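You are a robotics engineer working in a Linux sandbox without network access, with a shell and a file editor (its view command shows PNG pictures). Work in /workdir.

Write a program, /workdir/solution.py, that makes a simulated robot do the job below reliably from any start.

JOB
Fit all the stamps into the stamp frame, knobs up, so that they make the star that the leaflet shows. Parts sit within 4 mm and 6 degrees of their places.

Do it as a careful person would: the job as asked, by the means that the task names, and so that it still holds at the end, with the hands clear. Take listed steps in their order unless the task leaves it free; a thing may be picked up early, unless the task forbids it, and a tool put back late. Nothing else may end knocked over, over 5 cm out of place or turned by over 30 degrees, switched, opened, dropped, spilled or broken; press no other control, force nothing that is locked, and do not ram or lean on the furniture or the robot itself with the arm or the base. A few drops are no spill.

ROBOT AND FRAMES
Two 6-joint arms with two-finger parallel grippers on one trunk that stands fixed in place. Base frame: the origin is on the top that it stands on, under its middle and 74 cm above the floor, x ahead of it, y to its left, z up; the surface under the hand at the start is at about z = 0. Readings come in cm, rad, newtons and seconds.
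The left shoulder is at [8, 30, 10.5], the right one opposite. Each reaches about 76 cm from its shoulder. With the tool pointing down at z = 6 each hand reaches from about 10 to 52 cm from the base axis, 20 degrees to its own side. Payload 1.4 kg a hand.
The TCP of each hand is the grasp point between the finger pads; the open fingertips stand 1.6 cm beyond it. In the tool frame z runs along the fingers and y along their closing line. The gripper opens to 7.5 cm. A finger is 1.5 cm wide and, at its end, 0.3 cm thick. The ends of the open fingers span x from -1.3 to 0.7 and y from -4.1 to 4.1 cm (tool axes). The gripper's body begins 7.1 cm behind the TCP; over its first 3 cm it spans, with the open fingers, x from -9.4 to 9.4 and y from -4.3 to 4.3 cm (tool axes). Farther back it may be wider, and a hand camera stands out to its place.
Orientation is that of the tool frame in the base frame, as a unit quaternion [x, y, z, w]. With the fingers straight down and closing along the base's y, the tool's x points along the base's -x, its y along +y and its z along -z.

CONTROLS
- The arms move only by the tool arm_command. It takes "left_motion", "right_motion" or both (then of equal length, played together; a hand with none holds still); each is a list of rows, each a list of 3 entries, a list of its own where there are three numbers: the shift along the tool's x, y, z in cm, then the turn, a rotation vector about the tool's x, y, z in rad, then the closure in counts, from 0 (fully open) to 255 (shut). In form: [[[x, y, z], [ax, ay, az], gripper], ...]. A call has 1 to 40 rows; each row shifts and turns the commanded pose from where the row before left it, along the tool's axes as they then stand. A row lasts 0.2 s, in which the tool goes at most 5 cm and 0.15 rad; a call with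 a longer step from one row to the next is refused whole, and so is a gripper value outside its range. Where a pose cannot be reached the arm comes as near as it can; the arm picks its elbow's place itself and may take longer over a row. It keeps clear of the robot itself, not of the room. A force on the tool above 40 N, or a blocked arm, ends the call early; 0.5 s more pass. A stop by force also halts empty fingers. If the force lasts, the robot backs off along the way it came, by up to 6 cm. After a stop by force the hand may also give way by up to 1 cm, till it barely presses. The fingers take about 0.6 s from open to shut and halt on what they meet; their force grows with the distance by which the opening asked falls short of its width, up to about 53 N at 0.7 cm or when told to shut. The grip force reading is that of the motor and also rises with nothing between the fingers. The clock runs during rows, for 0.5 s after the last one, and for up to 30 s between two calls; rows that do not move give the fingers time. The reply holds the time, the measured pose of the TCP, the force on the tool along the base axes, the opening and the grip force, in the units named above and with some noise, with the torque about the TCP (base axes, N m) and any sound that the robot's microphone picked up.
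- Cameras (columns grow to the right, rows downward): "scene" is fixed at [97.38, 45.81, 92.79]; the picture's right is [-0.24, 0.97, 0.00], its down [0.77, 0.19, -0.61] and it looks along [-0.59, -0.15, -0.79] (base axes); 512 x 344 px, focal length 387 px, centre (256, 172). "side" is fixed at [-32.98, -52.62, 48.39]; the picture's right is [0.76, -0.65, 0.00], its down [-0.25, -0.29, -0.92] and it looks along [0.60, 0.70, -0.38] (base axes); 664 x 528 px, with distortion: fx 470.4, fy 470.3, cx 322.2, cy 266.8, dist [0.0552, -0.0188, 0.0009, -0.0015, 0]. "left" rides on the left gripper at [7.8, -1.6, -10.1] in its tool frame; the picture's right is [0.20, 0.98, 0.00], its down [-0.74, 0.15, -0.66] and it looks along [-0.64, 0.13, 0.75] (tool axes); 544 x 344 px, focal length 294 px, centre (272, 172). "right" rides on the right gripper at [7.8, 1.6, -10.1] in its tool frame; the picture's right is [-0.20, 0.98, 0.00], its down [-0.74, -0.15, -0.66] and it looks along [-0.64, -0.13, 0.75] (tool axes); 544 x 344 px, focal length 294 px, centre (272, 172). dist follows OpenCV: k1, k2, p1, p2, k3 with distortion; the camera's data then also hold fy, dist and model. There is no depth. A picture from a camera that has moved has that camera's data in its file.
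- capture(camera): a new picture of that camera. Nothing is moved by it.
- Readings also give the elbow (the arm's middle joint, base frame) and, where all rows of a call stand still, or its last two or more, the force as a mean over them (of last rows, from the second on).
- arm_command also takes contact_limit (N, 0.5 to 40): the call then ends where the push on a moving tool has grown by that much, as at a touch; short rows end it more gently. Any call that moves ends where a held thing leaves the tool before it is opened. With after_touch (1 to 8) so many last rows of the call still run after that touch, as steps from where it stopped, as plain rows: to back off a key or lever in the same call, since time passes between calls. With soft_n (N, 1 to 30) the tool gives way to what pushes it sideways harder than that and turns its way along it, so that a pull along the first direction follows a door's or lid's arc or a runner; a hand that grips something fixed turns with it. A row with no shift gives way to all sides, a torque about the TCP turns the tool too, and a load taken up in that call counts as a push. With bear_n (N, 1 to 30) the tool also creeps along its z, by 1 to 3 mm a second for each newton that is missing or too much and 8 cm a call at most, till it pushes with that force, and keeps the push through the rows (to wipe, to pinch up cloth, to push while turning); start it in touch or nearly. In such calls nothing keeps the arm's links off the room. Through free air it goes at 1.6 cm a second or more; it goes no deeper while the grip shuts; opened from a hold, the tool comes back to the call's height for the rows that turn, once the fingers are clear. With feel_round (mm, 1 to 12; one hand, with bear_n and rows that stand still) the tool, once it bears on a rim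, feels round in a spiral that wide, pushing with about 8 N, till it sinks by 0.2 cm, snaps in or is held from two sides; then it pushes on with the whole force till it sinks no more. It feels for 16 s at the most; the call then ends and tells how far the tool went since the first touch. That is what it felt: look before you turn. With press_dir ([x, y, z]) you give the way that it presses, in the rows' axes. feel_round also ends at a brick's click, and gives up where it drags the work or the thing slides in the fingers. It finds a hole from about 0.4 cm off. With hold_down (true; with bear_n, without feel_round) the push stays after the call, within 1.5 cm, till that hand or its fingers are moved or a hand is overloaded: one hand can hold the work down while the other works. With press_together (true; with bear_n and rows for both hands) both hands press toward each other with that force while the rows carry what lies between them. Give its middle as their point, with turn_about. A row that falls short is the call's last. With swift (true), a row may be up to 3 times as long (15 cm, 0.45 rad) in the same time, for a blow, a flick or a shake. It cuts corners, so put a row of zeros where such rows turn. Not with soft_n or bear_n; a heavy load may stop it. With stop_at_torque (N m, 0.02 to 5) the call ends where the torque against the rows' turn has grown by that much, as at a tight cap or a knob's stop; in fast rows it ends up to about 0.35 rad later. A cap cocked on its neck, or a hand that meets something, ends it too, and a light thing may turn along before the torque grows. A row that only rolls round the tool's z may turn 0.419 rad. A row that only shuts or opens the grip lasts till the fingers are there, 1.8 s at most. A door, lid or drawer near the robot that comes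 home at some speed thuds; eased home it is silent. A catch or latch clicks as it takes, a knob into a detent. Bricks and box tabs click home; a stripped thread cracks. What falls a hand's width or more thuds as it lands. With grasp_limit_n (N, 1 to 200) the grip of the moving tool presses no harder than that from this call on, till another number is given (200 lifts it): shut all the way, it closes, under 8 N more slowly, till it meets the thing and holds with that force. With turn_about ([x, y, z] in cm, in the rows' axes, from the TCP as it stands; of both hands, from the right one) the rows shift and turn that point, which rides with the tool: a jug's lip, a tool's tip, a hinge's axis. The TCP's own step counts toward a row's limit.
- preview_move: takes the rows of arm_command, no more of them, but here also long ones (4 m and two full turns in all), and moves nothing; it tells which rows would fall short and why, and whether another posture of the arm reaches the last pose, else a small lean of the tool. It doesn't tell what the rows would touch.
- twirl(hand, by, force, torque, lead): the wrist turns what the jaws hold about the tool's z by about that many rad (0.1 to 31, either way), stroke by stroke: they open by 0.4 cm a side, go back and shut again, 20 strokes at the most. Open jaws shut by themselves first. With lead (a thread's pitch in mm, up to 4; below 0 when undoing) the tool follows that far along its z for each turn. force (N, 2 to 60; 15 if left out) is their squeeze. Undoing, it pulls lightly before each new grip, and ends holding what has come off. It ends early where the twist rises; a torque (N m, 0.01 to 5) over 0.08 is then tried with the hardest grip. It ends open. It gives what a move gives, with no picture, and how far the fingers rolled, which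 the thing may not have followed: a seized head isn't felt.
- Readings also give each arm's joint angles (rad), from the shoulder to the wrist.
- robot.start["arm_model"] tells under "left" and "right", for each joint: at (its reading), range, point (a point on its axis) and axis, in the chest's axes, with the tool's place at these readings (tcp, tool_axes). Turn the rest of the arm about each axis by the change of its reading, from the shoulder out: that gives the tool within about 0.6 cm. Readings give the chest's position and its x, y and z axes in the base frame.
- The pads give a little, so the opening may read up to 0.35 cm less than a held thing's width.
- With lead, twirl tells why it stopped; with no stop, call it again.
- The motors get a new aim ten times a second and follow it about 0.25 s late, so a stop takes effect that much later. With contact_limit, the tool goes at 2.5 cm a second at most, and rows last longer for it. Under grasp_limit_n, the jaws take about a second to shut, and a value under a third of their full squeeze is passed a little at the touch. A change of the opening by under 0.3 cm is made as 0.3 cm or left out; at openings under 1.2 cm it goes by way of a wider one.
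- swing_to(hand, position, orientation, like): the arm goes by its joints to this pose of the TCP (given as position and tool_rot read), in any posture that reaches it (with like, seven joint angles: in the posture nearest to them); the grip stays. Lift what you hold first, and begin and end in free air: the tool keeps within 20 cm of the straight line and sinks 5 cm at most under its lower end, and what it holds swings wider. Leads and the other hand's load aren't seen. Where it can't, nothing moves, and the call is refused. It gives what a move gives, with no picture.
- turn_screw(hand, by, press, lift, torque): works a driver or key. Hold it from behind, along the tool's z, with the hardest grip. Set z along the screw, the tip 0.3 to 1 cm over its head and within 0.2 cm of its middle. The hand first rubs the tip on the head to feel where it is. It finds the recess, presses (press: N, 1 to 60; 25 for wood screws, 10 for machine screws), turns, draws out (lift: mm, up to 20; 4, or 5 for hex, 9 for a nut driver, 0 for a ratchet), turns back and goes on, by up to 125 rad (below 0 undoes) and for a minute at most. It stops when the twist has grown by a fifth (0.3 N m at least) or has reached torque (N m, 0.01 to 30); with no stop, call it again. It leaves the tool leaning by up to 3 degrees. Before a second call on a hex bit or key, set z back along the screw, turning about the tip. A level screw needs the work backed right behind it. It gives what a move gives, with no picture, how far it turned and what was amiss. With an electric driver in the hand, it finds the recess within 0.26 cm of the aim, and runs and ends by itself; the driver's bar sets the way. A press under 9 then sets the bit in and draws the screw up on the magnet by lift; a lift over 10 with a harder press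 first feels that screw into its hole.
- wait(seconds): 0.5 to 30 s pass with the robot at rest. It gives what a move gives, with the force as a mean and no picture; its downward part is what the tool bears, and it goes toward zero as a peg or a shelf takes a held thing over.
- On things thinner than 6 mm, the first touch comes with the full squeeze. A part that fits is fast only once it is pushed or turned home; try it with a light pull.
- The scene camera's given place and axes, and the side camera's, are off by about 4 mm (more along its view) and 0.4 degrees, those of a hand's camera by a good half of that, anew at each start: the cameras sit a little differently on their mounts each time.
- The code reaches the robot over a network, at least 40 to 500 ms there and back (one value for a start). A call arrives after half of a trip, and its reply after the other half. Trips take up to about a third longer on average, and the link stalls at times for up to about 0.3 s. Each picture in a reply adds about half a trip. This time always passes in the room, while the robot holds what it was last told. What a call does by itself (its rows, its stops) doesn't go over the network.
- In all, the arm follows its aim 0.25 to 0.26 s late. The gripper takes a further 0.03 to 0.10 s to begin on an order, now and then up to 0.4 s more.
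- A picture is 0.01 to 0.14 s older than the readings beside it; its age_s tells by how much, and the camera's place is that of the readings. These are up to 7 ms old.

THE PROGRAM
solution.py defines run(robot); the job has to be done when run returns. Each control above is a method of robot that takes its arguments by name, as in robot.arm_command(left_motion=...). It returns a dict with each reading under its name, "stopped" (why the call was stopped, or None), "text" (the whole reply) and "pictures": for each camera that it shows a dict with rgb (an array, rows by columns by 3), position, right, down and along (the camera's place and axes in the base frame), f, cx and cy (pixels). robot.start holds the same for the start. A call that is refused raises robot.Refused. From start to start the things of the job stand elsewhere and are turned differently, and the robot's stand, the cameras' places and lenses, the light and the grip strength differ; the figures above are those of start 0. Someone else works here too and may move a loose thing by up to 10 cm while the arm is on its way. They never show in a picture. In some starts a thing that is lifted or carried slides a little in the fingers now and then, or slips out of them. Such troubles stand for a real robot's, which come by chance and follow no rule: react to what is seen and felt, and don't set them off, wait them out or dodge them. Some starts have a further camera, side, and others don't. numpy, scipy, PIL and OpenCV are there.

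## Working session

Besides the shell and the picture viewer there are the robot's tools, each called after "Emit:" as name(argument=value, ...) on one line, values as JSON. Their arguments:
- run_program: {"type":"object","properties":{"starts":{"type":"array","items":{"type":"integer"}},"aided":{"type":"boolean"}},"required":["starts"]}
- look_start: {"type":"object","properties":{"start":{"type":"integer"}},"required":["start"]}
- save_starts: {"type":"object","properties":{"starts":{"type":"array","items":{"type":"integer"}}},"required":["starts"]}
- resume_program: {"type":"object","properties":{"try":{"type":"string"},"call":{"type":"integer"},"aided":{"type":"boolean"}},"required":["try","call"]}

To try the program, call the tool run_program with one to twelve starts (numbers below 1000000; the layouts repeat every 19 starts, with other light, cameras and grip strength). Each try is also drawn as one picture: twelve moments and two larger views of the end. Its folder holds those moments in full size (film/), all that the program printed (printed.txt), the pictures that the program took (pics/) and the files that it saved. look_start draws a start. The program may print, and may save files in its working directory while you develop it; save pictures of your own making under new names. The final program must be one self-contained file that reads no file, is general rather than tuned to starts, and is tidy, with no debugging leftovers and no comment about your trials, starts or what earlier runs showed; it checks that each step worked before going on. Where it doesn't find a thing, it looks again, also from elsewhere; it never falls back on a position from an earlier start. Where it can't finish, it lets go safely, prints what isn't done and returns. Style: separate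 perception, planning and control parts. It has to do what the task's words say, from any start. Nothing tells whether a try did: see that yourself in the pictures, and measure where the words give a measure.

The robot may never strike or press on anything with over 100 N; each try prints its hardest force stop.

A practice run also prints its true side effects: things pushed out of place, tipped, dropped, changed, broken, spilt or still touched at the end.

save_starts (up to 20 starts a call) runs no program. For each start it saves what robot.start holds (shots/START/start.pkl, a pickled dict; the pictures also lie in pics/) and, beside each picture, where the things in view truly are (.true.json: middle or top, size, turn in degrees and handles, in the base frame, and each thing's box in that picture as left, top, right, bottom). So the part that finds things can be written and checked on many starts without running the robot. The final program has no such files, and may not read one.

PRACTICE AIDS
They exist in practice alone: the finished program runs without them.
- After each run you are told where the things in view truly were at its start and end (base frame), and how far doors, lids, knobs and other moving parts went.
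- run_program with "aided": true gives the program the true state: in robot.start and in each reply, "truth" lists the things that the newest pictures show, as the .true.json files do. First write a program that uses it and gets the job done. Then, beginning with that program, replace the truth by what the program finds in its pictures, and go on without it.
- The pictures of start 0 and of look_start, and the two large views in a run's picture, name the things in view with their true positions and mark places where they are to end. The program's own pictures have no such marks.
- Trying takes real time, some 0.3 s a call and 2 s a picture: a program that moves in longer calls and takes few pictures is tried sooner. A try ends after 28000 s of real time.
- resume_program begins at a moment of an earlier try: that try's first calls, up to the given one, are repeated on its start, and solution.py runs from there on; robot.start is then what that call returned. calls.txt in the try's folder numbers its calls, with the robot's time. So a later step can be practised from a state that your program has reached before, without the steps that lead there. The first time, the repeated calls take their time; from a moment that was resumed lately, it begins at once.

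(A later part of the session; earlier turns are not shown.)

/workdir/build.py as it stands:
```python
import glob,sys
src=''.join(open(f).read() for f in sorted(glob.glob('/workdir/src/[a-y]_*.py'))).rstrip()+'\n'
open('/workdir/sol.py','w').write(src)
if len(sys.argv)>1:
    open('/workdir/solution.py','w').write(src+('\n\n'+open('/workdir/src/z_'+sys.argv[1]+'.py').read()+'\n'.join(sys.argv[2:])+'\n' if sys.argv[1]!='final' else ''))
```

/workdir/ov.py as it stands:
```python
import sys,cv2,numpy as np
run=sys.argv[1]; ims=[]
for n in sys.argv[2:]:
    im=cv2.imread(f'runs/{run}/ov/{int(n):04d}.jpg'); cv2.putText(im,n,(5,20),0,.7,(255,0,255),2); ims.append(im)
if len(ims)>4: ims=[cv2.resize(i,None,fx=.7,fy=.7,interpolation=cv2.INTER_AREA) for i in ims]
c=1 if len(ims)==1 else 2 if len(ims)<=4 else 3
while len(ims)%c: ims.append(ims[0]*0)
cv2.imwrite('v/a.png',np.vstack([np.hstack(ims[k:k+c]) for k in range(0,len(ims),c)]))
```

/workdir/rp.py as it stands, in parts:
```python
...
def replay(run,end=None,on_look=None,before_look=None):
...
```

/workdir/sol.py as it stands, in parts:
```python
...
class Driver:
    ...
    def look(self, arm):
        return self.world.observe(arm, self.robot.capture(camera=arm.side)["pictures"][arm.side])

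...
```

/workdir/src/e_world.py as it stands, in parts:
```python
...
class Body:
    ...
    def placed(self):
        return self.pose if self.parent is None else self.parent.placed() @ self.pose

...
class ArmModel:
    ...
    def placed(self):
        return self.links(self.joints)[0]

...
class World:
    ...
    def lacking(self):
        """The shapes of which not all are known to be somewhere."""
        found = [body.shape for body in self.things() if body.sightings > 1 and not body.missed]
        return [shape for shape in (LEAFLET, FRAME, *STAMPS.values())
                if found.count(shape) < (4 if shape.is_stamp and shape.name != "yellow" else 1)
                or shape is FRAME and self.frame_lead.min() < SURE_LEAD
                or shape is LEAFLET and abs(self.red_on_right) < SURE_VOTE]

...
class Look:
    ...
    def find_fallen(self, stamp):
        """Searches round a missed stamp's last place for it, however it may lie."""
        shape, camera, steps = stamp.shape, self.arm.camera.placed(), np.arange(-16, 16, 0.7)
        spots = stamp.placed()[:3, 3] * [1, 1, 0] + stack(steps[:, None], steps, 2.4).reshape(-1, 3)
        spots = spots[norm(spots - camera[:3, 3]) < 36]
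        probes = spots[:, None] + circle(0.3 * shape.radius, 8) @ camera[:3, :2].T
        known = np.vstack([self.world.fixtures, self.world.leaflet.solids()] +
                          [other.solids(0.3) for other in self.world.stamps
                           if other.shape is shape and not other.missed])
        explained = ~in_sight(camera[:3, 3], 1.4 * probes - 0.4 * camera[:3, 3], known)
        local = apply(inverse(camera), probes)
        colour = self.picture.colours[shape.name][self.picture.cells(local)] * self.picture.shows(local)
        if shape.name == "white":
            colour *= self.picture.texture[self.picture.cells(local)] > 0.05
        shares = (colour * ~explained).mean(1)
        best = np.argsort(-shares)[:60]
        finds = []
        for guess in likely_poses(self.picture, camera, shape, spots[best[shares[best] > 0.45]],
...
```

```bash
cd /workdir && grep -v "  look\|  steer\|  grip" runs/009_start3/trace.txt | cut -c1-170 | head -90; echo; grep -v "  look\|  steer\|  grip" runs/009_start1/trace.txt | cut -c1-170
```

```text
[85 132s 99] PICK left blue#132(39.6,52.4,-0.01,73/0.0) tilt 10 cost 0.27 -> [-7.62 -7.62]
[93 143s 106] PUT left blue#132(39.6,52.3,7.32,73/0.4) tilt 10 cost 0.1 -> [-7.62 -7.62]
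[108 157s 119] PLACED blue off [-0.03  0.01] 0.2 of 1
[108 157s 119] PICK left blue#144(27.9,-11.2,-0.01,-12/0.0) tilt 20 cost 0.56 -> [ 7.62 -7.62]
[117 167s 126] PUT left blue#144(27.8,-11.1,7.23,-13/0.7) tilt 20 cost 0.08 -> [ 7.62 -7.62]
[133 182s 141] PLACED blue off [-0.01  0.02] 0.5 of 2
[133 182s 141] PICK left blue#72(49.0,62.1,0.00,69/0.0) tilt 20 cost 2.7 -> [7.62 7.62]
[143 196s 151] PUT left blue#72(48.7,61.6,6.89,69/1.4) tilt 20 cost 0.48 -> [7.62 7.62]
[164 214s 167] PLACED blue off [ 0.01 -0.08] -0.2 of 3
[164 214s 167] PICK right blue#96(56.9,-9.5,-0.01,29/0.0) tilt 28 cost 2.66 -> [12.   -6.58]
[174 227s 176] RELAY right blue#96(57.1,-9.7,7.92,28/0.5) tilt 28 cost 1.62 -> [12.   -6.53]
[185 240s 188] PICK left blue#96(12.0,-6.6,-0.00,81/0.0) tilt 10 cost 0.3 -> [-7.62  7.62]
[194 256s 198] PUT left blue#96(12.0,-6.6,7.05,81/0.8) tilt 10 cost 0.14 -> [-7.62  7.62]
[208 270s 211] PLACED blue off [-0.02  0.01] 0.1 of 4
[208 270s 212] PICK left white#168(10.9,50.6,0.00,70/0.0) tilt 10 cost 0.29 -> [-0.   -8.47]
[217 280s 219] PUT left white#168(11.0,50.6,7.34,70/0.1) tilt 10 cost 0.12 -> [-0.   -8.47]
[238 299s 239] PLACED white off [0.11 0.06] 0.2 of 5
[238 299s 239] PICK left white#78(36.9,40.9,0.01,-98/0.0) tilt 10 cost 0.32 -> [0.   8.47]
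[246 308s 247] PUT left white#78(36.7,40.8,7.07,-98/0.4) tilt 10 cost 0.13 -> [0.   8.47]
[266 326s 266] PLACED white off [ 0.16 -0.03] -0.5 of 6
[266 326s 266] PICK left white#126(44.6,-0.3,0.04,83/0.0) tilt 20 cost 0.57 -> [ 8.47 -0.  ]
[274 336s 275] PUT left white#126(44.7,-0.3,8.24,83/0.6) tilt 20 cost 0.08 -> [ 8.47 -0.  ]
[299 357s 300] PLACED white off [-0.06 -0.13] 0.1 of 7
[299 357s 301] PICK right white#162(10.9,4.4,0.01,111/0.0) tilt 0 cost 1.72 -> [14.   -4.61]
[302 365s 307] SETBACK the stamp lies differently than planned
[302 365s 307] PICK left white#162(12.8,10.9,-0.00,113/0.0) tilt 10 cost 0.65 -> [-8.47  0.  ]
[311 383s 323] PUT left white#162(13.0,11.7,7.20,111/0.1) tilt 10 cost 0.29 -> [-8.47  0.  ]
[332 404s 349] PLACED white off [ 0.11 -0.05] -0.6 of 8
[332 404s 356] PICK left red#84(20.9,62.6,-0.01,-127/0.0) tilt 10 cost 0.8 -> [12.   59.39]
[341 422s 369] PUT left red#84(20.9,62.6,6.96,-127/0.6) tilt 10 cost 0.1 -> [ 6.77 -3.39]
[361 441s 393] PLACED red off [-0.11 -0.  ] -0.1 of 9
[361 441s 394] PICK right red#102(37.6,-19.9,-0.00,-14/0.0) tilt 10 cost 1.83 -> [18.    1.39]
[370 454s 405] RELAY right red#102(37.5,-19.9,6.92,-14/0.5) tilt 10 cost 1.71 -> [18.    1.42]
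[380 465s 418] PICK left red#102(18.0,1.3,-0.00,40/0.0) tilt 10 cost 1.33 -> [36.   39.42]
[389 482s 431] PUT left red#102(18.0,1.4,7.10,41/0.4) tilt 10 cost 0.11 -> [-3.39 -6.77]
[405 496s 446] PLACED red off [ 0.05 -0.02] -0.3 of 10
[405 496s 461] PICK right red#156(26.3,-21.2,-0.01,-84/0.0) tilt 10 cost 1.75 -> [18.    1.42]
[414 524s 481] RELAY right red#156(26.1,-21.3,7.17,-84/0.0) tilt 10 cost 1.63 -> [18.    1.41]
[422 534s 492] PICK left red#156(18.0,1.4,-0.00,-40/0.0) tilt 20 cost 1.54 -> [-6.77  3.39]
[431 552s 509] PUT left red#156(17.9,1.6,7.20,-41/0.5) tilt 20 cost 0.9 -> [-6.77  3.39]
[446 566s 530] PLACED red off [ 0.03 -0.01] -0.4 of 11
[446 566s 540] PICK left red#138(54.3,53.1,-0.01,-49/0.0) tilt 35 cost 1.96 -> [3.39 6.77]
[455 589s 558] PUT left red#138(54.3,53.1,7.06,-49/0.2) tilt 35 cost 0.22 -> [3.39 6.77]
[470 605s 578] PLACED red off [ 0.01 -0.03] -0.0 of 12
[470 605s 579] PICK left teal#90(37.5,63.1,-0.01,-86/0.0) tilt 20 cost 0.7 -> [-6.77 -3.39]
[480 618s 588] PUT left teal#90(37.4,63.2,7.99,-86/0.3) tilt 20 cost 0.08 -> [-6.77 -3.39]
[496 634s 611] PLACED teal off [-0.02 -0.02] 0.1 of 13
[496 634s 703] PICK left teal#108(41.5,-13.4,-0.03,162/0.1) tilt 35 cost 2.25 -> [-3.39  6.77]
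[504 674s 725] PUT left teal#108(41.6,-13.4,8.59,162/1.4) tilt 35 cost 0.4 -> [-3.39  6.77]
[521 692s 747] PLACED teal off [0.11 0.  ] 0.4 of 14
[521 692s 800] PICK left teal#150(26.2,1.7,0.00,68/0.1) tilt 35 cost 2.05 -> [6.77 3.39]
[529 733s 823] PUT left teal#150(26.2,1.9,7.03,69/0.6) tilt 35 cost 0.22 -> [6.77 3.39]
[551 754s 849] PLACED teal off [-0.07 -0.01] 0.2 of 15
[551 754s 865] PICK right teal#114(46.5,-25.6,-0.01,76/0.1) tilt 10 cost 1.63 -> [28.    1.45]
[561 784s 892] RELAY right teal#114(46.5,-25.7,6.94,75/0.4) tilt 10 cost 1.48 -> [28.    1.45]
[562 796s 900] SETBACK stopped in row 11 (right hand): the held thing left the tool; the commanded pose is now the measured one
[564 796s 917] PICK right teal#114(28.8,2.2,0.00,93/0.0) tilt 35 cost 3.13 -> [ 3.39 -6.77]
[572 823s 932] PUT right teal#114(28.8,2.2,7.11,92/0.3) tilt 35 cost 0.55 -> [ 3.39 -6.77]
[601 853s 968] PLACED teal off [0.11 0.05] 0.3 of 16
[601 853s 970] PICK left white#126(38.7,20.2,1.70,93/1.4) tilt 20 cost 0.5 -> [ 8.47 -0.  ]
[611 871s 984] PUT left white#126(38.7,20.4,7.17,92/1.0) tilt 20 cost 0.07 -> [ 8.47 -0.  ]
[628 885s 1000] SETBACK the stamp has caught on an edge
[630 886s 1003] PUT left white#126(39.0,20.2,7.02,91/0.4) tilt 19 cost 0.77 -> [ 8.47 -0.  ]
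[663 914s 1039] PLACED white off [-0.11 -0.02] -0.1 of 16
[663 914s 1041] PICK left teal#150(37.0,23.8,1.61,46/0.0) tilt 35 cost 1.69 -> [6.77 3.39]
[672 925s 1051] PUT left teal#150(37.2,23.6,7.64,47/0.8) tilt 35 cost 0.06 -> [6.77 3.39]
[689 940s 1072] SETBACK the stamp has caught on an edge
[691 942s 1089] PUT left teal#150(37.4,23.7,7.39,47/1.0) tilt 35 cost 0.76 -> [6.77 3.39]
[711 975s 1123] PLACED teal off [-0.08 -0.14] -0.5 of 16
[711 975s 1126] PICK right red#84(37.1,17.0,1.68,137/0.6) tilt 35 cost 1.76 -> [ 6.77 -3.39]
[721 992s 1141] PUT right red#84(37.3,17.1,7.94,136/1.0) tilt 35 cost 0.1 -> [ 6.77 -3.39]
[734 1004s 1157] SETBACK the red one isn't where it was expected
[736 1007s 1168] PUT right red#84(36.6,17.1,8.14,139/1.3) tilt 35 cost 0.8 -> [ 6.77 -3.39]
[744 1022s 1184] SETBACK the stamp has caught on an edge
[746 1025s 1194] PUT right red#84(36.7,17.3,8.03,136/1.0) tilt 35 cost 1.5 -> [ 6.77 -3.39]
[770 1056s 1231] PLACED red off [-0.36  0.06] -0.9 of 16
[770 1056s 1233] PICK right red#84(37.1,16.9,1.61,136/0.0) tilt 35 cost 4.14 -> [ 6.77 -3.39]
[778 1067s 1244] PUT right red#84(37.2,17.2,8.23,137/1.1) tilt 35 cost 1.64 -> [ 6.77 -3.39]
[802 1087s 1277] SETBACK the stamp has caught on an edge
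[804 1089s 1281] RELAY right red#84(37.6,17.3,7.58,137/1.4) tilt 35 cost 1.68 -> [12.   7.4]
[820 1108s 1302] PICK left red#84(12.2,7.8,0.00,-139/0.0) tilt 20 cost 3.69 -> [ 6.77 -3.39]
[830 1126s 1319] PUT left red#84(12.3,8.0,7.26,-138/0.1) tilt 20 cost 3.61 -> [ 6.77 -3.39]
[832 1130s 1325] Traceback (most recent call last):
  File "solution.py", line 2046, in run
    job.work(); job.finish()
    ~~~~~~~~^^
  File "solution.py", line 1944, in work
    if self.step():
       ~~~~~~~~~^^
  File "solution.py", line 1927, in step

[35 60s 48] PICK left blue#180(8.4,50.9,0.00,48/0.0) tilt 10 cost 0.3 -> [-7.62  7.62]
[43 73s 57] PUT left blue#180(8.5,50.5,7.21,48/0.1) tilt 10 cost 0.14 -> [-7.62  7.62]
[60 93s 76] PLACED blue off [-0. -0.] 0.1 of 1
[60 93s 77] PICK left blue#114(13.4,12.0,-0.00,83/0.0) tilt 10 cost 0.31 -> [-7.62 -7.62]
[70 108s 87] PUT left blue#114(13.4,12.0,7.33,83/0.3) tilt 10 cost 0.13 -> [-7.62 -7.62]
[87 128s 105] PLACED blue off [0.02 0.01] 0.1 of 2
[87 128s 105] PICK left blue#126(9.1,-5.2,0.00,56/0.0) tilt 20 cost 2.99 -> [14.    2.86]
[87 128s 105] SETBACK no way is free
[87 128s 106] PICK left blue#150(39.7,84.0,-0.01,40/0.1) tilt 48 cost 4.75 -> [14.   54.86]
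[96 145s 116] RELAY left blue#150(38.7,82.7,6.34,41/0.8) tilt 48 cost 1.34 -> [14.   54.86]
[110 163s 131] SETBACK the blue one isn't where it was expected
[110 163s 131] PICK left blue#150(14.0,54.9,0.00,60/0.0) tilt 10 cost 0.45 -> [ 7.62 -7.62]
[119 176s 140] PUT left blue#150(13.9,54.6,7.29,60/0.4) tilt 10 cost 0.15 -> [ 7.62 -7.62]
[135 197s 160] PLACED blue off [-0.03  0.08] 0.0 of 3
[135 197s 160] PICK left blue#126(9.2,-5.3,0.00,56/0.0) tilt 10 cost 3.55 -> [24.    4.82]
[144 212s 170] RELAY left blue#126(9.2,-5.3,7.06,57/0.6) tilt 10 cost 1.53 -> [24.    4.82]
[152 224s 180] PICK left blue#126(23.9,4.7,-0.00,60/0.0) tilt 10 cost 0.36 -> [7.62 7.62]
[160 236s 188] PUT left blue#126(23.9,4.7,5.67,60/0.4) tilt 11 cost 0.17 -> [7.62 7.62]
[184 265s 212] PLACED blue off [-0.03 -0.05] -0.1 of 4
[184 265s 212] PICK left white#138(38.1,51.0,0.00,-94/0.0) tilt 10 cost 0.43 -> [-8.47  0.  ]
[193 278s 221] PUT left white#138(38.0,51.0,7.01,-94/0.6) tilt 10 cost 0.17 -> [-8.47  0.  ]
[213 303s 245] PLACED white off [0.18 0.14] -0.1 of 5
[213 303s 245] PICK left white#90(46.8,8.9,0.01,77/0.0) tilt 20 cost 0.59 -> [ 8.47 -0.  ]
[223 318s 255] PUT left white#90(46.4,9.0,6.98,77/1.1) tilt 20 cost 0.08 -> [ 8.47 -0.  ]
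[243 343s 282] PLACED white off [0.01 0.01] -0.0 of 6
[243 343s 282] PICK left white#156(30.7,66.6,0.02,-2/0.1) tilt 20 cost 0.85 -> [-0.   -8.47]
[252 357s 293] PUT left white#156(30.8,66.6,7.50,-2/0.1) tilt 20 cost 0.25 -> [-0.   -8.47]
[271 382s 321] PLACED white off [0.02 0.03] 0.2 of 7
[271 382s 321] PICK right white#108(31.7,-14.7,0.01,171/0.0) tilt 10 cost 1.29 -> [26.    2.79]
[280 395s 331] RELAY right white#108(31.6,-14.8,7.54,170/0.3) tilt 10 cost 1.23 -> [24.    2.85]
[288 407s 341] PICK left white#108(24.0,2.8,0.00,-160/0.0) tilt 10 cost 0.49 -> [0.   8.47]
[298 425s 354] PUT left white#108(23.9,2.9,7.53,-160/0.2) tilt 10 cost 0.22 -> [0.   8.47]
[321 454s 387] PLACED white off [0.22 0.01] -0.4 of 8
[321 454s 389] PICK right red#120(35.5,-4.8,-0.01,90/0.0) tilt 10 cost 1.38 -> [26.    2.83]
[332 473s 404] RELAY right red#120(35.5,-4.8,6.88,90/1.1) tilt 10 cost 1.12 -> [26.    2.83]
[341 486s 418] PICK left red#120(25.9,2.8,0.00,100/0.0) tilt 20 cost 1.03 -> [-3.39 -6.77]
[351 505s 432] PUT left red#120(25.7,3.1,7.10,100/0.7) tilt 20 cost 0.08 -> [-3.39 -6.77]
[370 529s 457] PLACED red off [0.17 0.06] -0.1 of 9
[370 529s 516] PICK left red#168(17.6,78.4,-0.00,-41/0.0) tilt 35 cost 2.25 -> [3.39 6.77]
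[378 573s 545] PUT left red#168(17.5,78.3,6.67,-41/0.7) tilt 35 cost 0.52 -> [3.39 6.77]
[393 595s 573] PLACED red off [-0.12 -0.19] 0.0 of 10
[393 595s 638] PICK left red#162(63.6,62.6,-0.01,108/0.0) tilt 55 cost 6.47 -> [26.   62.86]
[403 640s 678] RELAY left red#162(61.6,61.7,6.72,108/0.8) tilt 55 cost 1.86 -> [26.   62.86]
[411 669s 739] PICK left red#162(25.9,62.9,0.00,140/0.0) tilt 28 cost 1.61 -> [ 6.77 -3.39]
[419 711s 762] PUT left red#162(25.8,63.0,7.29,141/0.4) tilt 28 cost 0.63 -> [ 6.77 -3.39]
[442 741s 797] PLACED red off [-0.05  0.09] -0.0 of 11
[442 741s 830] SETBACK no stamp can be fetched
[442 741s 868] SETBACK no stamp can be fetched
[442 741s 904] SETBACK no stamp can be fetched
[442 741s 941] SETBACK no stamp can be fetched
[442 741s 978] SETBACK no stamp can be fetched
[442 741s 1013] SETBACK no stamp can be fetched
[442 741s 1049] SETBACK no stamp can be fetched
[443 775s 1064] frame#78(31.2,30.0,-0.00,7/0.1)
[443 775s 1064] leaflet#72(52.0,30.9,0.03,1/0.2)
[443 775s 1064] teal#84(49.1,-14.4,-0.01,-21/0.1)
[443 775s 1064] white#90(39.7,31.1,1.60,97/0.0)
[443 775s 1064] teal#96(55.3,1.0,-0.02,39/0.0)
[443 775s 1064] teal#102(37.0,-22.6,-0.00,17/0.0)
[443 775s 1064] white#108(30.4,38.6,1.61,-173/0.0)
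[443 775s 1064] blue#114(24.5,21.5,1.60,97/0.1)
[443 775s 1064] red#120(28.8,22.8,1.59,52/0.1)
[443 775s 1064] blue#126(38.0,38.5,1.57,97/0.0)
[443 775s 1064] red#132(32.8,11.2,-0.02,-161/0.1)
[443 775s 1064] white#138(23.0,29.2,1.60,-83/0.1)
[443 775s 1064] yellow#144(27.4,50.8,0.02,5/0.0)
[443 775s 1064] blue#150(39.8,23.3,1.58,7/0.1)
[443 775s 1064] white#156(32.4,21.6,1.61,7/0.0)
[443 775s 1064] red#162(38.5,27.5,1.59,142/0.1)
[443 775s 1064] red#168(33.9,37.1,1.60,-128/0.1)
[443 775s 1064] teal#174(17.9,63.0,-0.02,-146/0.0)
[443 775s 1064] blue#180(22.7,36.8,1.60,7/0.0)
```

View /workdir/runs/009_start3/film.png

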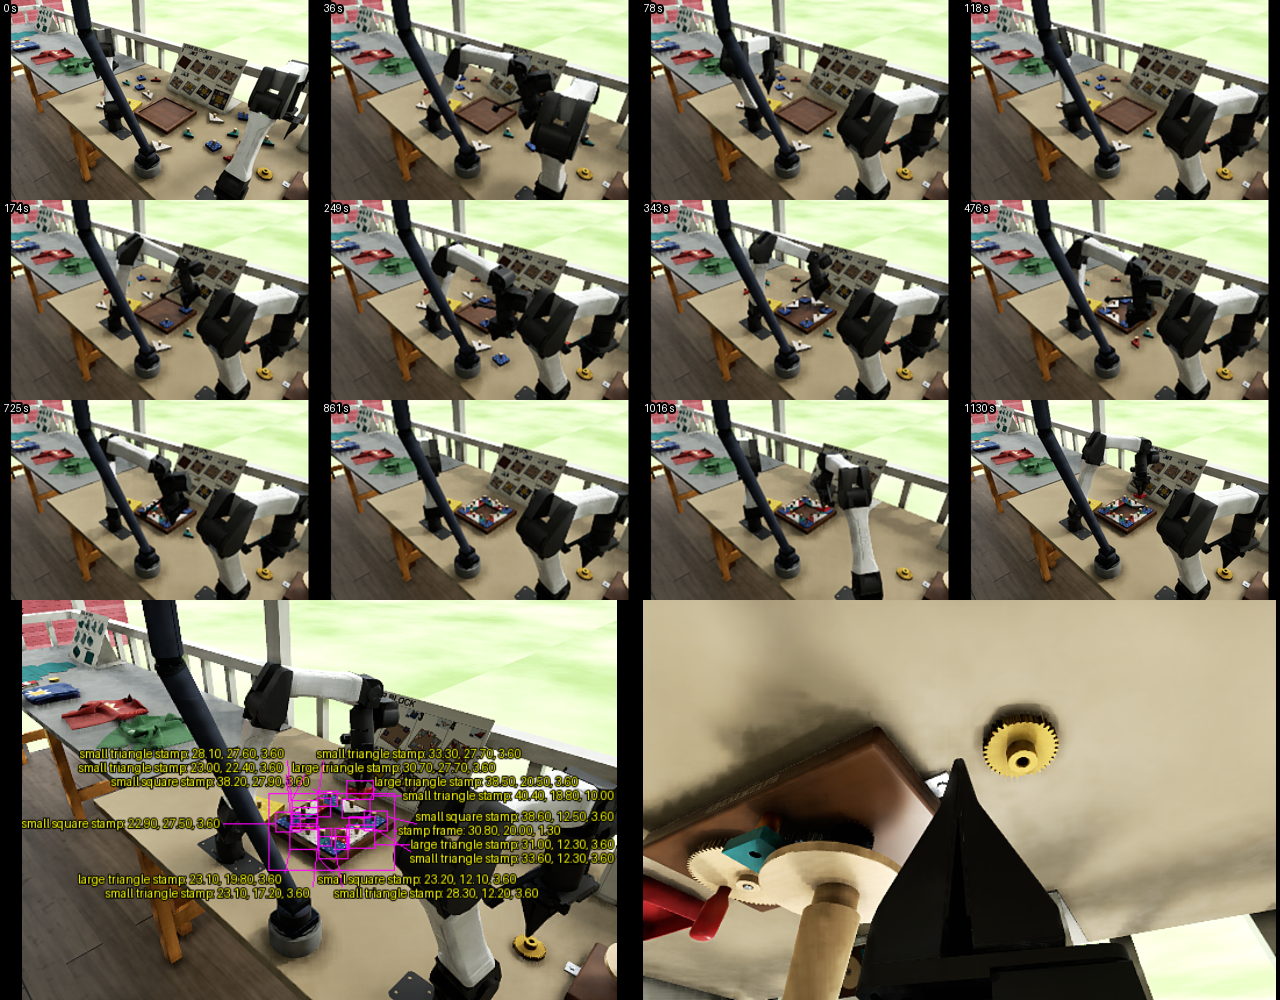

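```bash
cd /workdir && cat rp.py && sed -n '/^\[208 /,/^\[299 /p' runs/009_start3/trace.txt | cut -c1-200
```

```text
# replays a run's log through a fresh World, grips included
import sys,time; from viz import *; from logs import load
np.set_printoptions(precision=2,suppress=True,linewidth=200)
def replay(run,end=None,on_look=None,before_look=None):
    L=load(f'runs/{run}/log.pkl'); S=L[0][2]; w=World(S); closure={s:0 for s in w.arms}
    def obs(i,side,r):
        if before_look: before_look(i,w,side,r)
        look=w.observe(w.arms[side],r['pictures'][side])
        if on_look: on_look(i,w,look,r)
    for side in w.arms: obs(0,side,S)
    for i,(n,kw,r,dt,note) in enumerate(L[1:end],1):
        if n=='arm_command':
            for side,arm in w.arms.items():
                rows=kw.get(side+'_motion')
                if rows and rows[0][2]<255 and w.held_by(arm): w.put_down(w.held_by(arm))
                arm.opening=r[side+'_grip_width']; arm.moved_to(read_pose(r,side))
                if rows and rows[-1][2]==255 and not w.held_by(arm) and .7<arm.opening<1.9 and w.stamps:
                    s=min(w.stamps,key=lambda s:norm(s.placed()[:3,3]+3*Z-arm.placed()[:3,3]))
                    if norm(s.placed()[:3,3]+3*Z-arm.placed()[:3,3])<2: w.take_up(s,arm)
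                if w.held_by(arm) and arm.opening<.7: w.lose(w.held_by(arm))
        if n=='capture' and kw['camera'] in w.arms: obs(i,kw['camera'],r)
    return w
[208 270s 211]   look l [19.87 27.1  11.22] fr85 bl88 ye95 bl88 bl76 te75 le90 |   
[208 270s 211] PLACED blue off [-0.02  0.01] 0.1 of 4
[208 270s 212] PICK left white#168(10.9,50.6,0.00,70/0.0) tilt 10 cost 0.29 -> [-0.   -8.47]
[210 273s 214]   look l [ 9.31 48.38 11.23] wh99 re85 ye92 te90 |   
[212 275s 215]   look l [10.31 50.4   6.98] wh98 re83 ye81 te83 |   
[215 278s 217]   grip 0 1.24
[217 280s 219]   look l [10.83 50.32 10.74] whH91 ye97 te88 |  white#168(11.0,50.6,7.34,70/0.1) [-0.25 -0.03  0.4 ]
[217 280s 219] PUT left white#168(11.0,50.6,7.34,70/0.1) tilt 10 cost 0.12 -> [-0.   -8.47]
[219 284s 223]   look l [27.86 12.41 11.07] fr97 whH92 te92 bl79 wh89 te73 le85 |  white#168(27.9,12.4,7.66,2/3.7) [-0.25 -0.03  0.4 ]
[222 286s 226]   look l [30.12 11.81  6.9 ] fr100 whH90 wh94 te86 le79 te78 bl78 |  white#168(30.4,11.7,3.50,2/0.1) [-0.25 -0.03  0.39]
[224 288s 228]   look l [30.22 11.94  6.92] fr100 whH89 te81 wh90 te79 le78 bl80 |  white#168(30.5,11.9,3.53,2/0.1) [-0.24 -0.03  0.39]
[224 288s 228]   steer 0.078 tol 0.119
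[226 289s 230]   look l [30.18 11.93  5.49] fr100 whH91 bl99 wh89 te85 le92 te76 bl80 |  white#168(30.5,11.8,2.11,2/0.1) [-0.24 -0.03  0.38]
[231 293s 233]   look l [30.33 11.74  5.33] fr91 whH86 bl99 wh90 bl80 te84 le85 te75 |  white#168(30.6,11.6,1.95,2/0.0) [-0.24 -0.03  0.37]
[233 294s 235]   look l [30.31 11.7   5.32] fr100 whH84 bl98 wh92 te82 le94 te75 bl78 |  white#168(30.6,11.6,1.95,2/0.1) [-0.24 -0.02  0.37]
[233 294s 235]   steer 0.08 tol 0.08
[235 295s 237]   look l [30.38 11.64  5.16] fr82 whH88 bl99 wh91 bl80 te79 le89 te76 |  white#168(30.7,11.5,1.79,2/0.2) [-0.23 -0.02  0.37]
[236 297s 238]   grip 2.6 2.55
[238 299s 239]   look l [27.87 12.12 11.33] fr91 wh93 bl99 te85 bl80 wh88 te81 le81 bl79 |   
[238 299s 239] PLACED white off [0.11 0.06] 0.2 of 5
[238 299s 239] PICK left white#78(36.9,40.9,0.01,-98/0.0) tilt 10 cost 0.32 -> [0.   8.47]
[240 302s 242]   look l [35.12 38.45 11.25] ye100 re80 le82 wh81 |   
[242 304s 243]   look l [36.81 40.63  6.98] wh86 re66 |   
[244 307s 245]   grip 0 1.27
[246 308s 247]   look l [36.59 40.68 10.7 ] whH86 re85 te68 re77 le89 |  white#78(36.7,40.8,7.07,-98/0.4) [-0.12 -0.05  0.61]
[246 308s 247] PUT left white#78(36.7,40.8,7.07,-98/0.4) tilt 10 cost 0.13 -> [0.   8.47]
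[248 312s 250]   look l [27.67 30.05 11.22] bl97 bl88 wh94 bl96 wh83 re83 le94 fr74 whH78 |  white#78(27.6,30.1,7.58,-177/4.1) [-0.12 -0.04  0.61]
[252 315s 254]   look l [29.76 28.48  7.15] fr98 whH89 bl84 wh96 wh82 le93 bl65 |  white#78(29.9,28.3,3.51,-178/0.0) [-0.11 -0.04  0.61]
[252 315s 254]   steer 0.053 tol 0.127
[254 317s 256]   look l [29.82 28.44  5.63] fr99 whH91 wh94 wh87 le96 bl75 bl81 |  white#78(30.0,28.3,2.00,-178/0.1) [-0.11 -0.04  0.6 ]
[258 320s 259]   look l [29.78 28.61  5.55] fr99 whH91 bl93 bl83 wh96 wh85 le93 |  white#78(30.0,28.5,1.93,-178/0.1) [-0.11 -0.04  0.6 ]
[261 322s 261]   look l [29.83 28.64  5.59] fr98 whH91 bl88 wh93 wh82 le91 bl77 |  white#78(30.0,28.5,1.97,-178/0.2) [-0.11 -0.04  0.6 ]
[261 322s 261]   steer 0.07 tol 0.08
[263 323s 263]   look l [29.9  28.61  5.38] fr99 whH90 bl87 wh93 wh85 le90 bl80 |  white#78(30.1,28.5,1.76,-178/0.3) [-0.11 -0.04  0.59]
[264 325s 264]   grip 2.6 2.58
[266 326s 266]   look l [27.82 30.01 11.39] bl99 bl82 wh92 bl96 wh86 re73 te86 le84 fr73 wh70 bl66 |   
[266 326s 266] PLACED white off [ 0.16 -0.03] -0.5 of 6
[266 326s 266] PICK left white#126(44.6,-0.3,0.04,83/0.0) tilt 20 cost 0.57 -> [ 8.47 -0.  ]
[268 330s 269]   look l [40.38  3.4  11.58] wh88 te86 re81 te86 le82 |   
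[270 332s 271]   look l [44.25 -0.04  6.47] wh92 te86 te81 le86 |   
[272 334s 272]   grip 0 1.27
[274 336s 275]   look l [44.42 -0.1  11.53] whH94 te89 re76 te88 le90 |  white#126(44.7,-0.3,8.24,83/0.6) [-0.21 -0.04  0.34]
[274 336s 275] PUT left white#126(44.7,-0.3,8.24,83/0.6) tilt 20 cost 0.08 -> [ 8.47 -0.  ]
[276 338s 278]   look l [34.18 22.76 11.22] fr97 whH91 wh95 te85 le77 bl77 bl80 |  white#126(34.0,22.8,7.91,92/8.0) [-0.22 -0.04  0.34]
[282 343s 283]   look l [38.34 20.68  6.83] fr85 whH94 wh97 le84 bl62 bl77 |  white#126(38.6,20.5,3.53,92/0.2) [-0.22 -0.04  0.34]
[286 346s 286]   look l [38.34 20.49  6.89] whH93 wh97 le80 bl63 bl76 |  white#126(38.6,20.3,3.59,91/0.0) [-0.22 -0.04  0.34]
[286 346s 286]   steer 0.037 tol 0.071
[288 348s 288]   look l [38.36 20.49  5.34] whH93 wh100 bl71 bl73 le80 |  white#126(38.6,20.3,2.04,91/0.2) [-0.22 -0.04  0.34]
[292 351s 292]   look l [38.49 20.51  5.23] whH95 wh97 le84 bl70 bl74 |  white#126(38.8,20.3,1.93,92/0.1) [-0.22 -0.04  0.34]
[294 352s 294]   look l [38.5  20.54  5.23] whH92 wh99 le82 bl69 bl72 |  white#126(38.8,20.4,1.93,92/0.1) [-0.22 -0.04  0.34]
[294 352s 294]   steer 0.095 tol 0.08
[296 354s 297]   look l [38.47 20.39  4.97] whH85 wh97 le84 bl68 bl72 |  white#126(38.7,20.2,1.66,92/0.0) [-0.22 -0.05  0.35]
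[297 355s 298]   grip 2.6 2.58
[299 357s 300]   look l [34.3  22.65 11.16] fr96 bl81 wh97 te82 le79 wh73 bl79 |   
```

```bash
cd /workdir && sed -n '1,/^\[85 /p' runs/009_start3/trace.txt | cut -c1-160
```

```text
[0 0s 1]   look l [18.44 62.19 11.57] fi*94 bl*84 wh*95 re*80 te*88 |   
[0 0s 3]   look r [ 39.92 -29.43  12.28] fi*87 bl*83 re*92 te*93 te*74 |   
[2 5s 7]   look l [28.01 57.45 14.91] te87 re92 bl86 |   
[4 10s 11]   look l [40.68  0.63 13.44] te86 bl86 re70 te85 le*89 wh*94 |   
[7 16s 16]   look l [31.42 29.75 13.99] wh94 bl82 le81 bl*75 re*84 |   
[9 19s 18]   look l [46.49 45.06 14.05] re83 bl93 bl93 te93 |   
[11 24s 21]   look l [39.51 18.79 14.83] wh87 bl82 te89 te86 le75 |   
[13 26s 25]   look l [21.03 25.95 13.1 ] wh97 te74 re79 le83 bl*86 te*94 |   
[15 29s 27]   look l [21.31 12.18 14.11] te70 bl85 te70 re86 te77 le85 |   
[17 33s 31]   look l [25.19 -8.35 14.13] bl91 re94 te88 te67 bl91 re*85 |   
[19 36s 33]   look l [ 21.7  -10.18  14.07] bl81 re83 re88 te78 te83 wh92 bl82 |   
[21 39s 36]   look l [10.47 16.65 13.09] bl88 re75 le84 wh*97 |   
[23 41s 38]   look l [15.6  19.03 12.83] wh73 le88 |   
[25 46s 42]   look l [10.93 41.01 13.06] wh94 bl87 te89 bl86 re86 wh*91 ye*98 |   
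[27 49s 44]   look l [12.84 41.89 12.87] ye94 wh94 re86 wh95 bl83 re79 |   
[29 51s 45]   look l [15.49 53.37 13.91] re81 wh88 te88 bl90 bl82 |   
[32 55s 48]   look r [ 50.18 -19.91  14.06] bl91 le98 |   
[34 57s 49]   look r [ 40.27 -25.71  14.79] bl90 te73 |   
[36 62s 52]   look r [14.3  11.58 13.42] wh80 bl74 le78 fr*70 |   
[38 64s 54]   look r [16.13  3.18 14.94] fr88 wh97 te87 wh85 ye65 le81 |   
[40 66s 56]   look r [ 11.12 -18.36  13.21] bl84 re87 te75 fr89 te91 wh86 |   
[43 74s 61]   look l [38.56 60.64 14.02] bl93 te79 |   
[45 76s 62]   look l [34.62 48.92 14.61] bl82 te72 bl97 re81 re76 |   
[47 78s 64]   look l [17.79 33.96 13.27] ye86 fr87 wh95 wh71 re84 le87 |   
[49 82s 66]   look l [12.54 -1.94 15.04] bl84 te76 fr91 te76 wh87 bl80 |   
[51 84s 67]   look l [27.65 -7.23 14.13] bl93 te90 re91 re74 wh89 te73 bl80 le99 |   
[53 87s 69]   look l [37.97 17.04 14.89] fr95 wh96 bl78 le78 |   
[55 90s 71]   look l [39.93 56.85 14.19] bl81 re88 te75 |   
[57 93s 73]   look l [13.42 41.78 12.96] wh97 ye86 re74 bl85 te86 |   
[60 97s 75]   look r [ 49.95 -22.24  14.3 ] bl91 |   
[62 99s 77]   look r [ 29.75 -32.59  14.07] te80 re88 te72 |   
[64 101s 79]   look r [ 18.08 -29.66  13.06] re89 re79 bl91 te83 te93 bl95 |   
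[66 105s 81]   look r [19.25 10.21 14.04] fr82 ye84 bl61 re76 le81 |   
[68 107s 83]   look r [16.85 10.77 13.84] fr78 ye96 wh77 bl58 le97 |   
[70 111s 85]   look r [ 49.44 -22.59  13.96] bl87 |   
[72 114s 87]   look r [ 20.46 -23.97  13.24] re83 bl85 te77 te91 wh71 fr91 le81 |   
[75 118s 90]   look l [14.4  60.92 15.  ] re90 te92 |   
[77 121s 92]   look l [43.38 53.71 14.23] re86 bl88 |   
[79 123s 93]   look l [28.62 43.31 13.68] wh94 bl82 ye100 re85 re85 le92 |   
[81 128s 96]   look l [15.  -4.1 15.1] bl83 te91 re93 te83 te84 bl90 |   
[83 130s 97]   look l [ 8.38 18.06 13.26] fr75 wh95 le82 |   
[85 132s 99]   look l [14.82  8.33 13.85] fr97 te77 wh88 bl84 le94 wh75 |   
```

```bash
cd /workdir && export OMP_NUM_THREADS=1 && sed -i 's/explained = ~in_sight(camera\[:3, 3\], 1.4 \* probes - 0.4 \* camera\[:3, 3\], known)/beyond = (1.4 * probes - 0.4 * camera[:3, 3]).reshape(-1, 3)\n        explained = ~in_sight(camera[:3, 3], beyond, known).reshape(probes.shape[:2])/' src/e_world.py && python build.py && cat > t21.py <<'E'
from rp import *
def on(i,w,look,r):
    if w.frame: 
        f=look.fits.get(w.frame); print(i,w.frame.placed()[:3,3],w.frame_lead,f and (round(f.seen,2),round(f.matched,2)),[s.name for s in w.lacking()],round(w.red_on_right,1))
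replay(sys.argv[1],int(sys.argv[2]),on)
E
timeout 500 python t21.py 009_start3 86; python ov.py 009_start3 7 13 15 21 23 36 38 47 53
```

```text
36 [30.4  18.51 -0.  ] [ 0.26 -0.03  0.    0.11] (0.57, 0.7) ['frame'] 6.1
38 [30.37 20.13 -0.  ] [0.   0.   0.   0.34] (0.71, 0.88) ['frame'] 6.6
40 [30.36 20.12 -0.  ] [0.59 0.   0.   0.54] (0.23, 0.89) ['frame'] 6.6
43 [30.35 20.12 -0.  ] [0.59 0.   0.   0.54] None ['frame'] 6.6
45 [30.35 20.12 -0.  ] [0.59 0.   0.   0.54] None ['frame'] 6.6
47 [30.29 20.12 -0.  ] [0.59 0.04 0.03 0.8 ] (0.36, 0.87) ['frame'] 6.6
49 [30.29 20.12 -0.  ] [0.59 0.04 0.03 0.98] (0.15, 0.91) ['frame'] 6.6
51 [30.28 20.12 -0.  ] [0.59 0.04 0.03 0.98] None ['frame'] 8.4
53 [30.28 20.12 -0.  ] [0.59 0.08 0.23 1.41] (0.37, 0.95) ['frame'] 10.2
55 [30.28 20.12 -0.  ] [0.59 0.08 0.23 1.41] None ['frame'] 10.2
57 [30.28 20.12 -0.  ] [0.59 0.08 0.23 1.41] None ['frame'] 10.2
60 [30.28 20.12 -0.  ] [0.59 0.08 0.23 1.41] None ['frame'] 10.2
62 [30.28 20.12 -0.  ] [0.59 0.08 0.23 1.41] None ['frame'] 10.2
64 [30.28 20.12 -0.  ] [0.59 0.08 0.23 1.41] None ['frame'] 10.2
66 [30.28 20.13 -0.  ] [1.26 0.08 0.23 1.61] (0.82, 0.82) ['frame'] 10.9
68 [30.27 20.13 -0.  ] [1.96 0.16 0.4  1.44] (0.57, 0.78) ['frame'] 10.9
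70 [30.27 20.13 -0.  ] [1.96 0.16 0.4  1.44] None ['frame'] 10.9
72 [30.27 20.13 -0.  ] [2.79 0.07 1.23 1.88] (0.35, 0.91) ['frame'] 10.9
75 [30.27 20.13 -0.  ] [2.79 0.07 1.23 1.88] None ['frame'] 10.9
77 [30.27 20.13 -0.  ] [2.79 0.07 1.23 1.88] None ['frame'] 10.9
79 [30.27 20.13 -0.  ] [2.79 0.07 1.23 1.88] None ['frame'] 10.9
81 [30.27 20.13 -0.  ] [2.79 0.07 1.23 1.88] None ['frame'] 10.9
83 [30.27 20.13 -0.  ] [3.23 0.24 1.23 2.19] (0.63, 0.75) ['frame'] 10.9
85 [30.27 20.13 -0.  ] [3.23 0.46 1.39 2.19] (0.36, 0.97) [] 11.5
```

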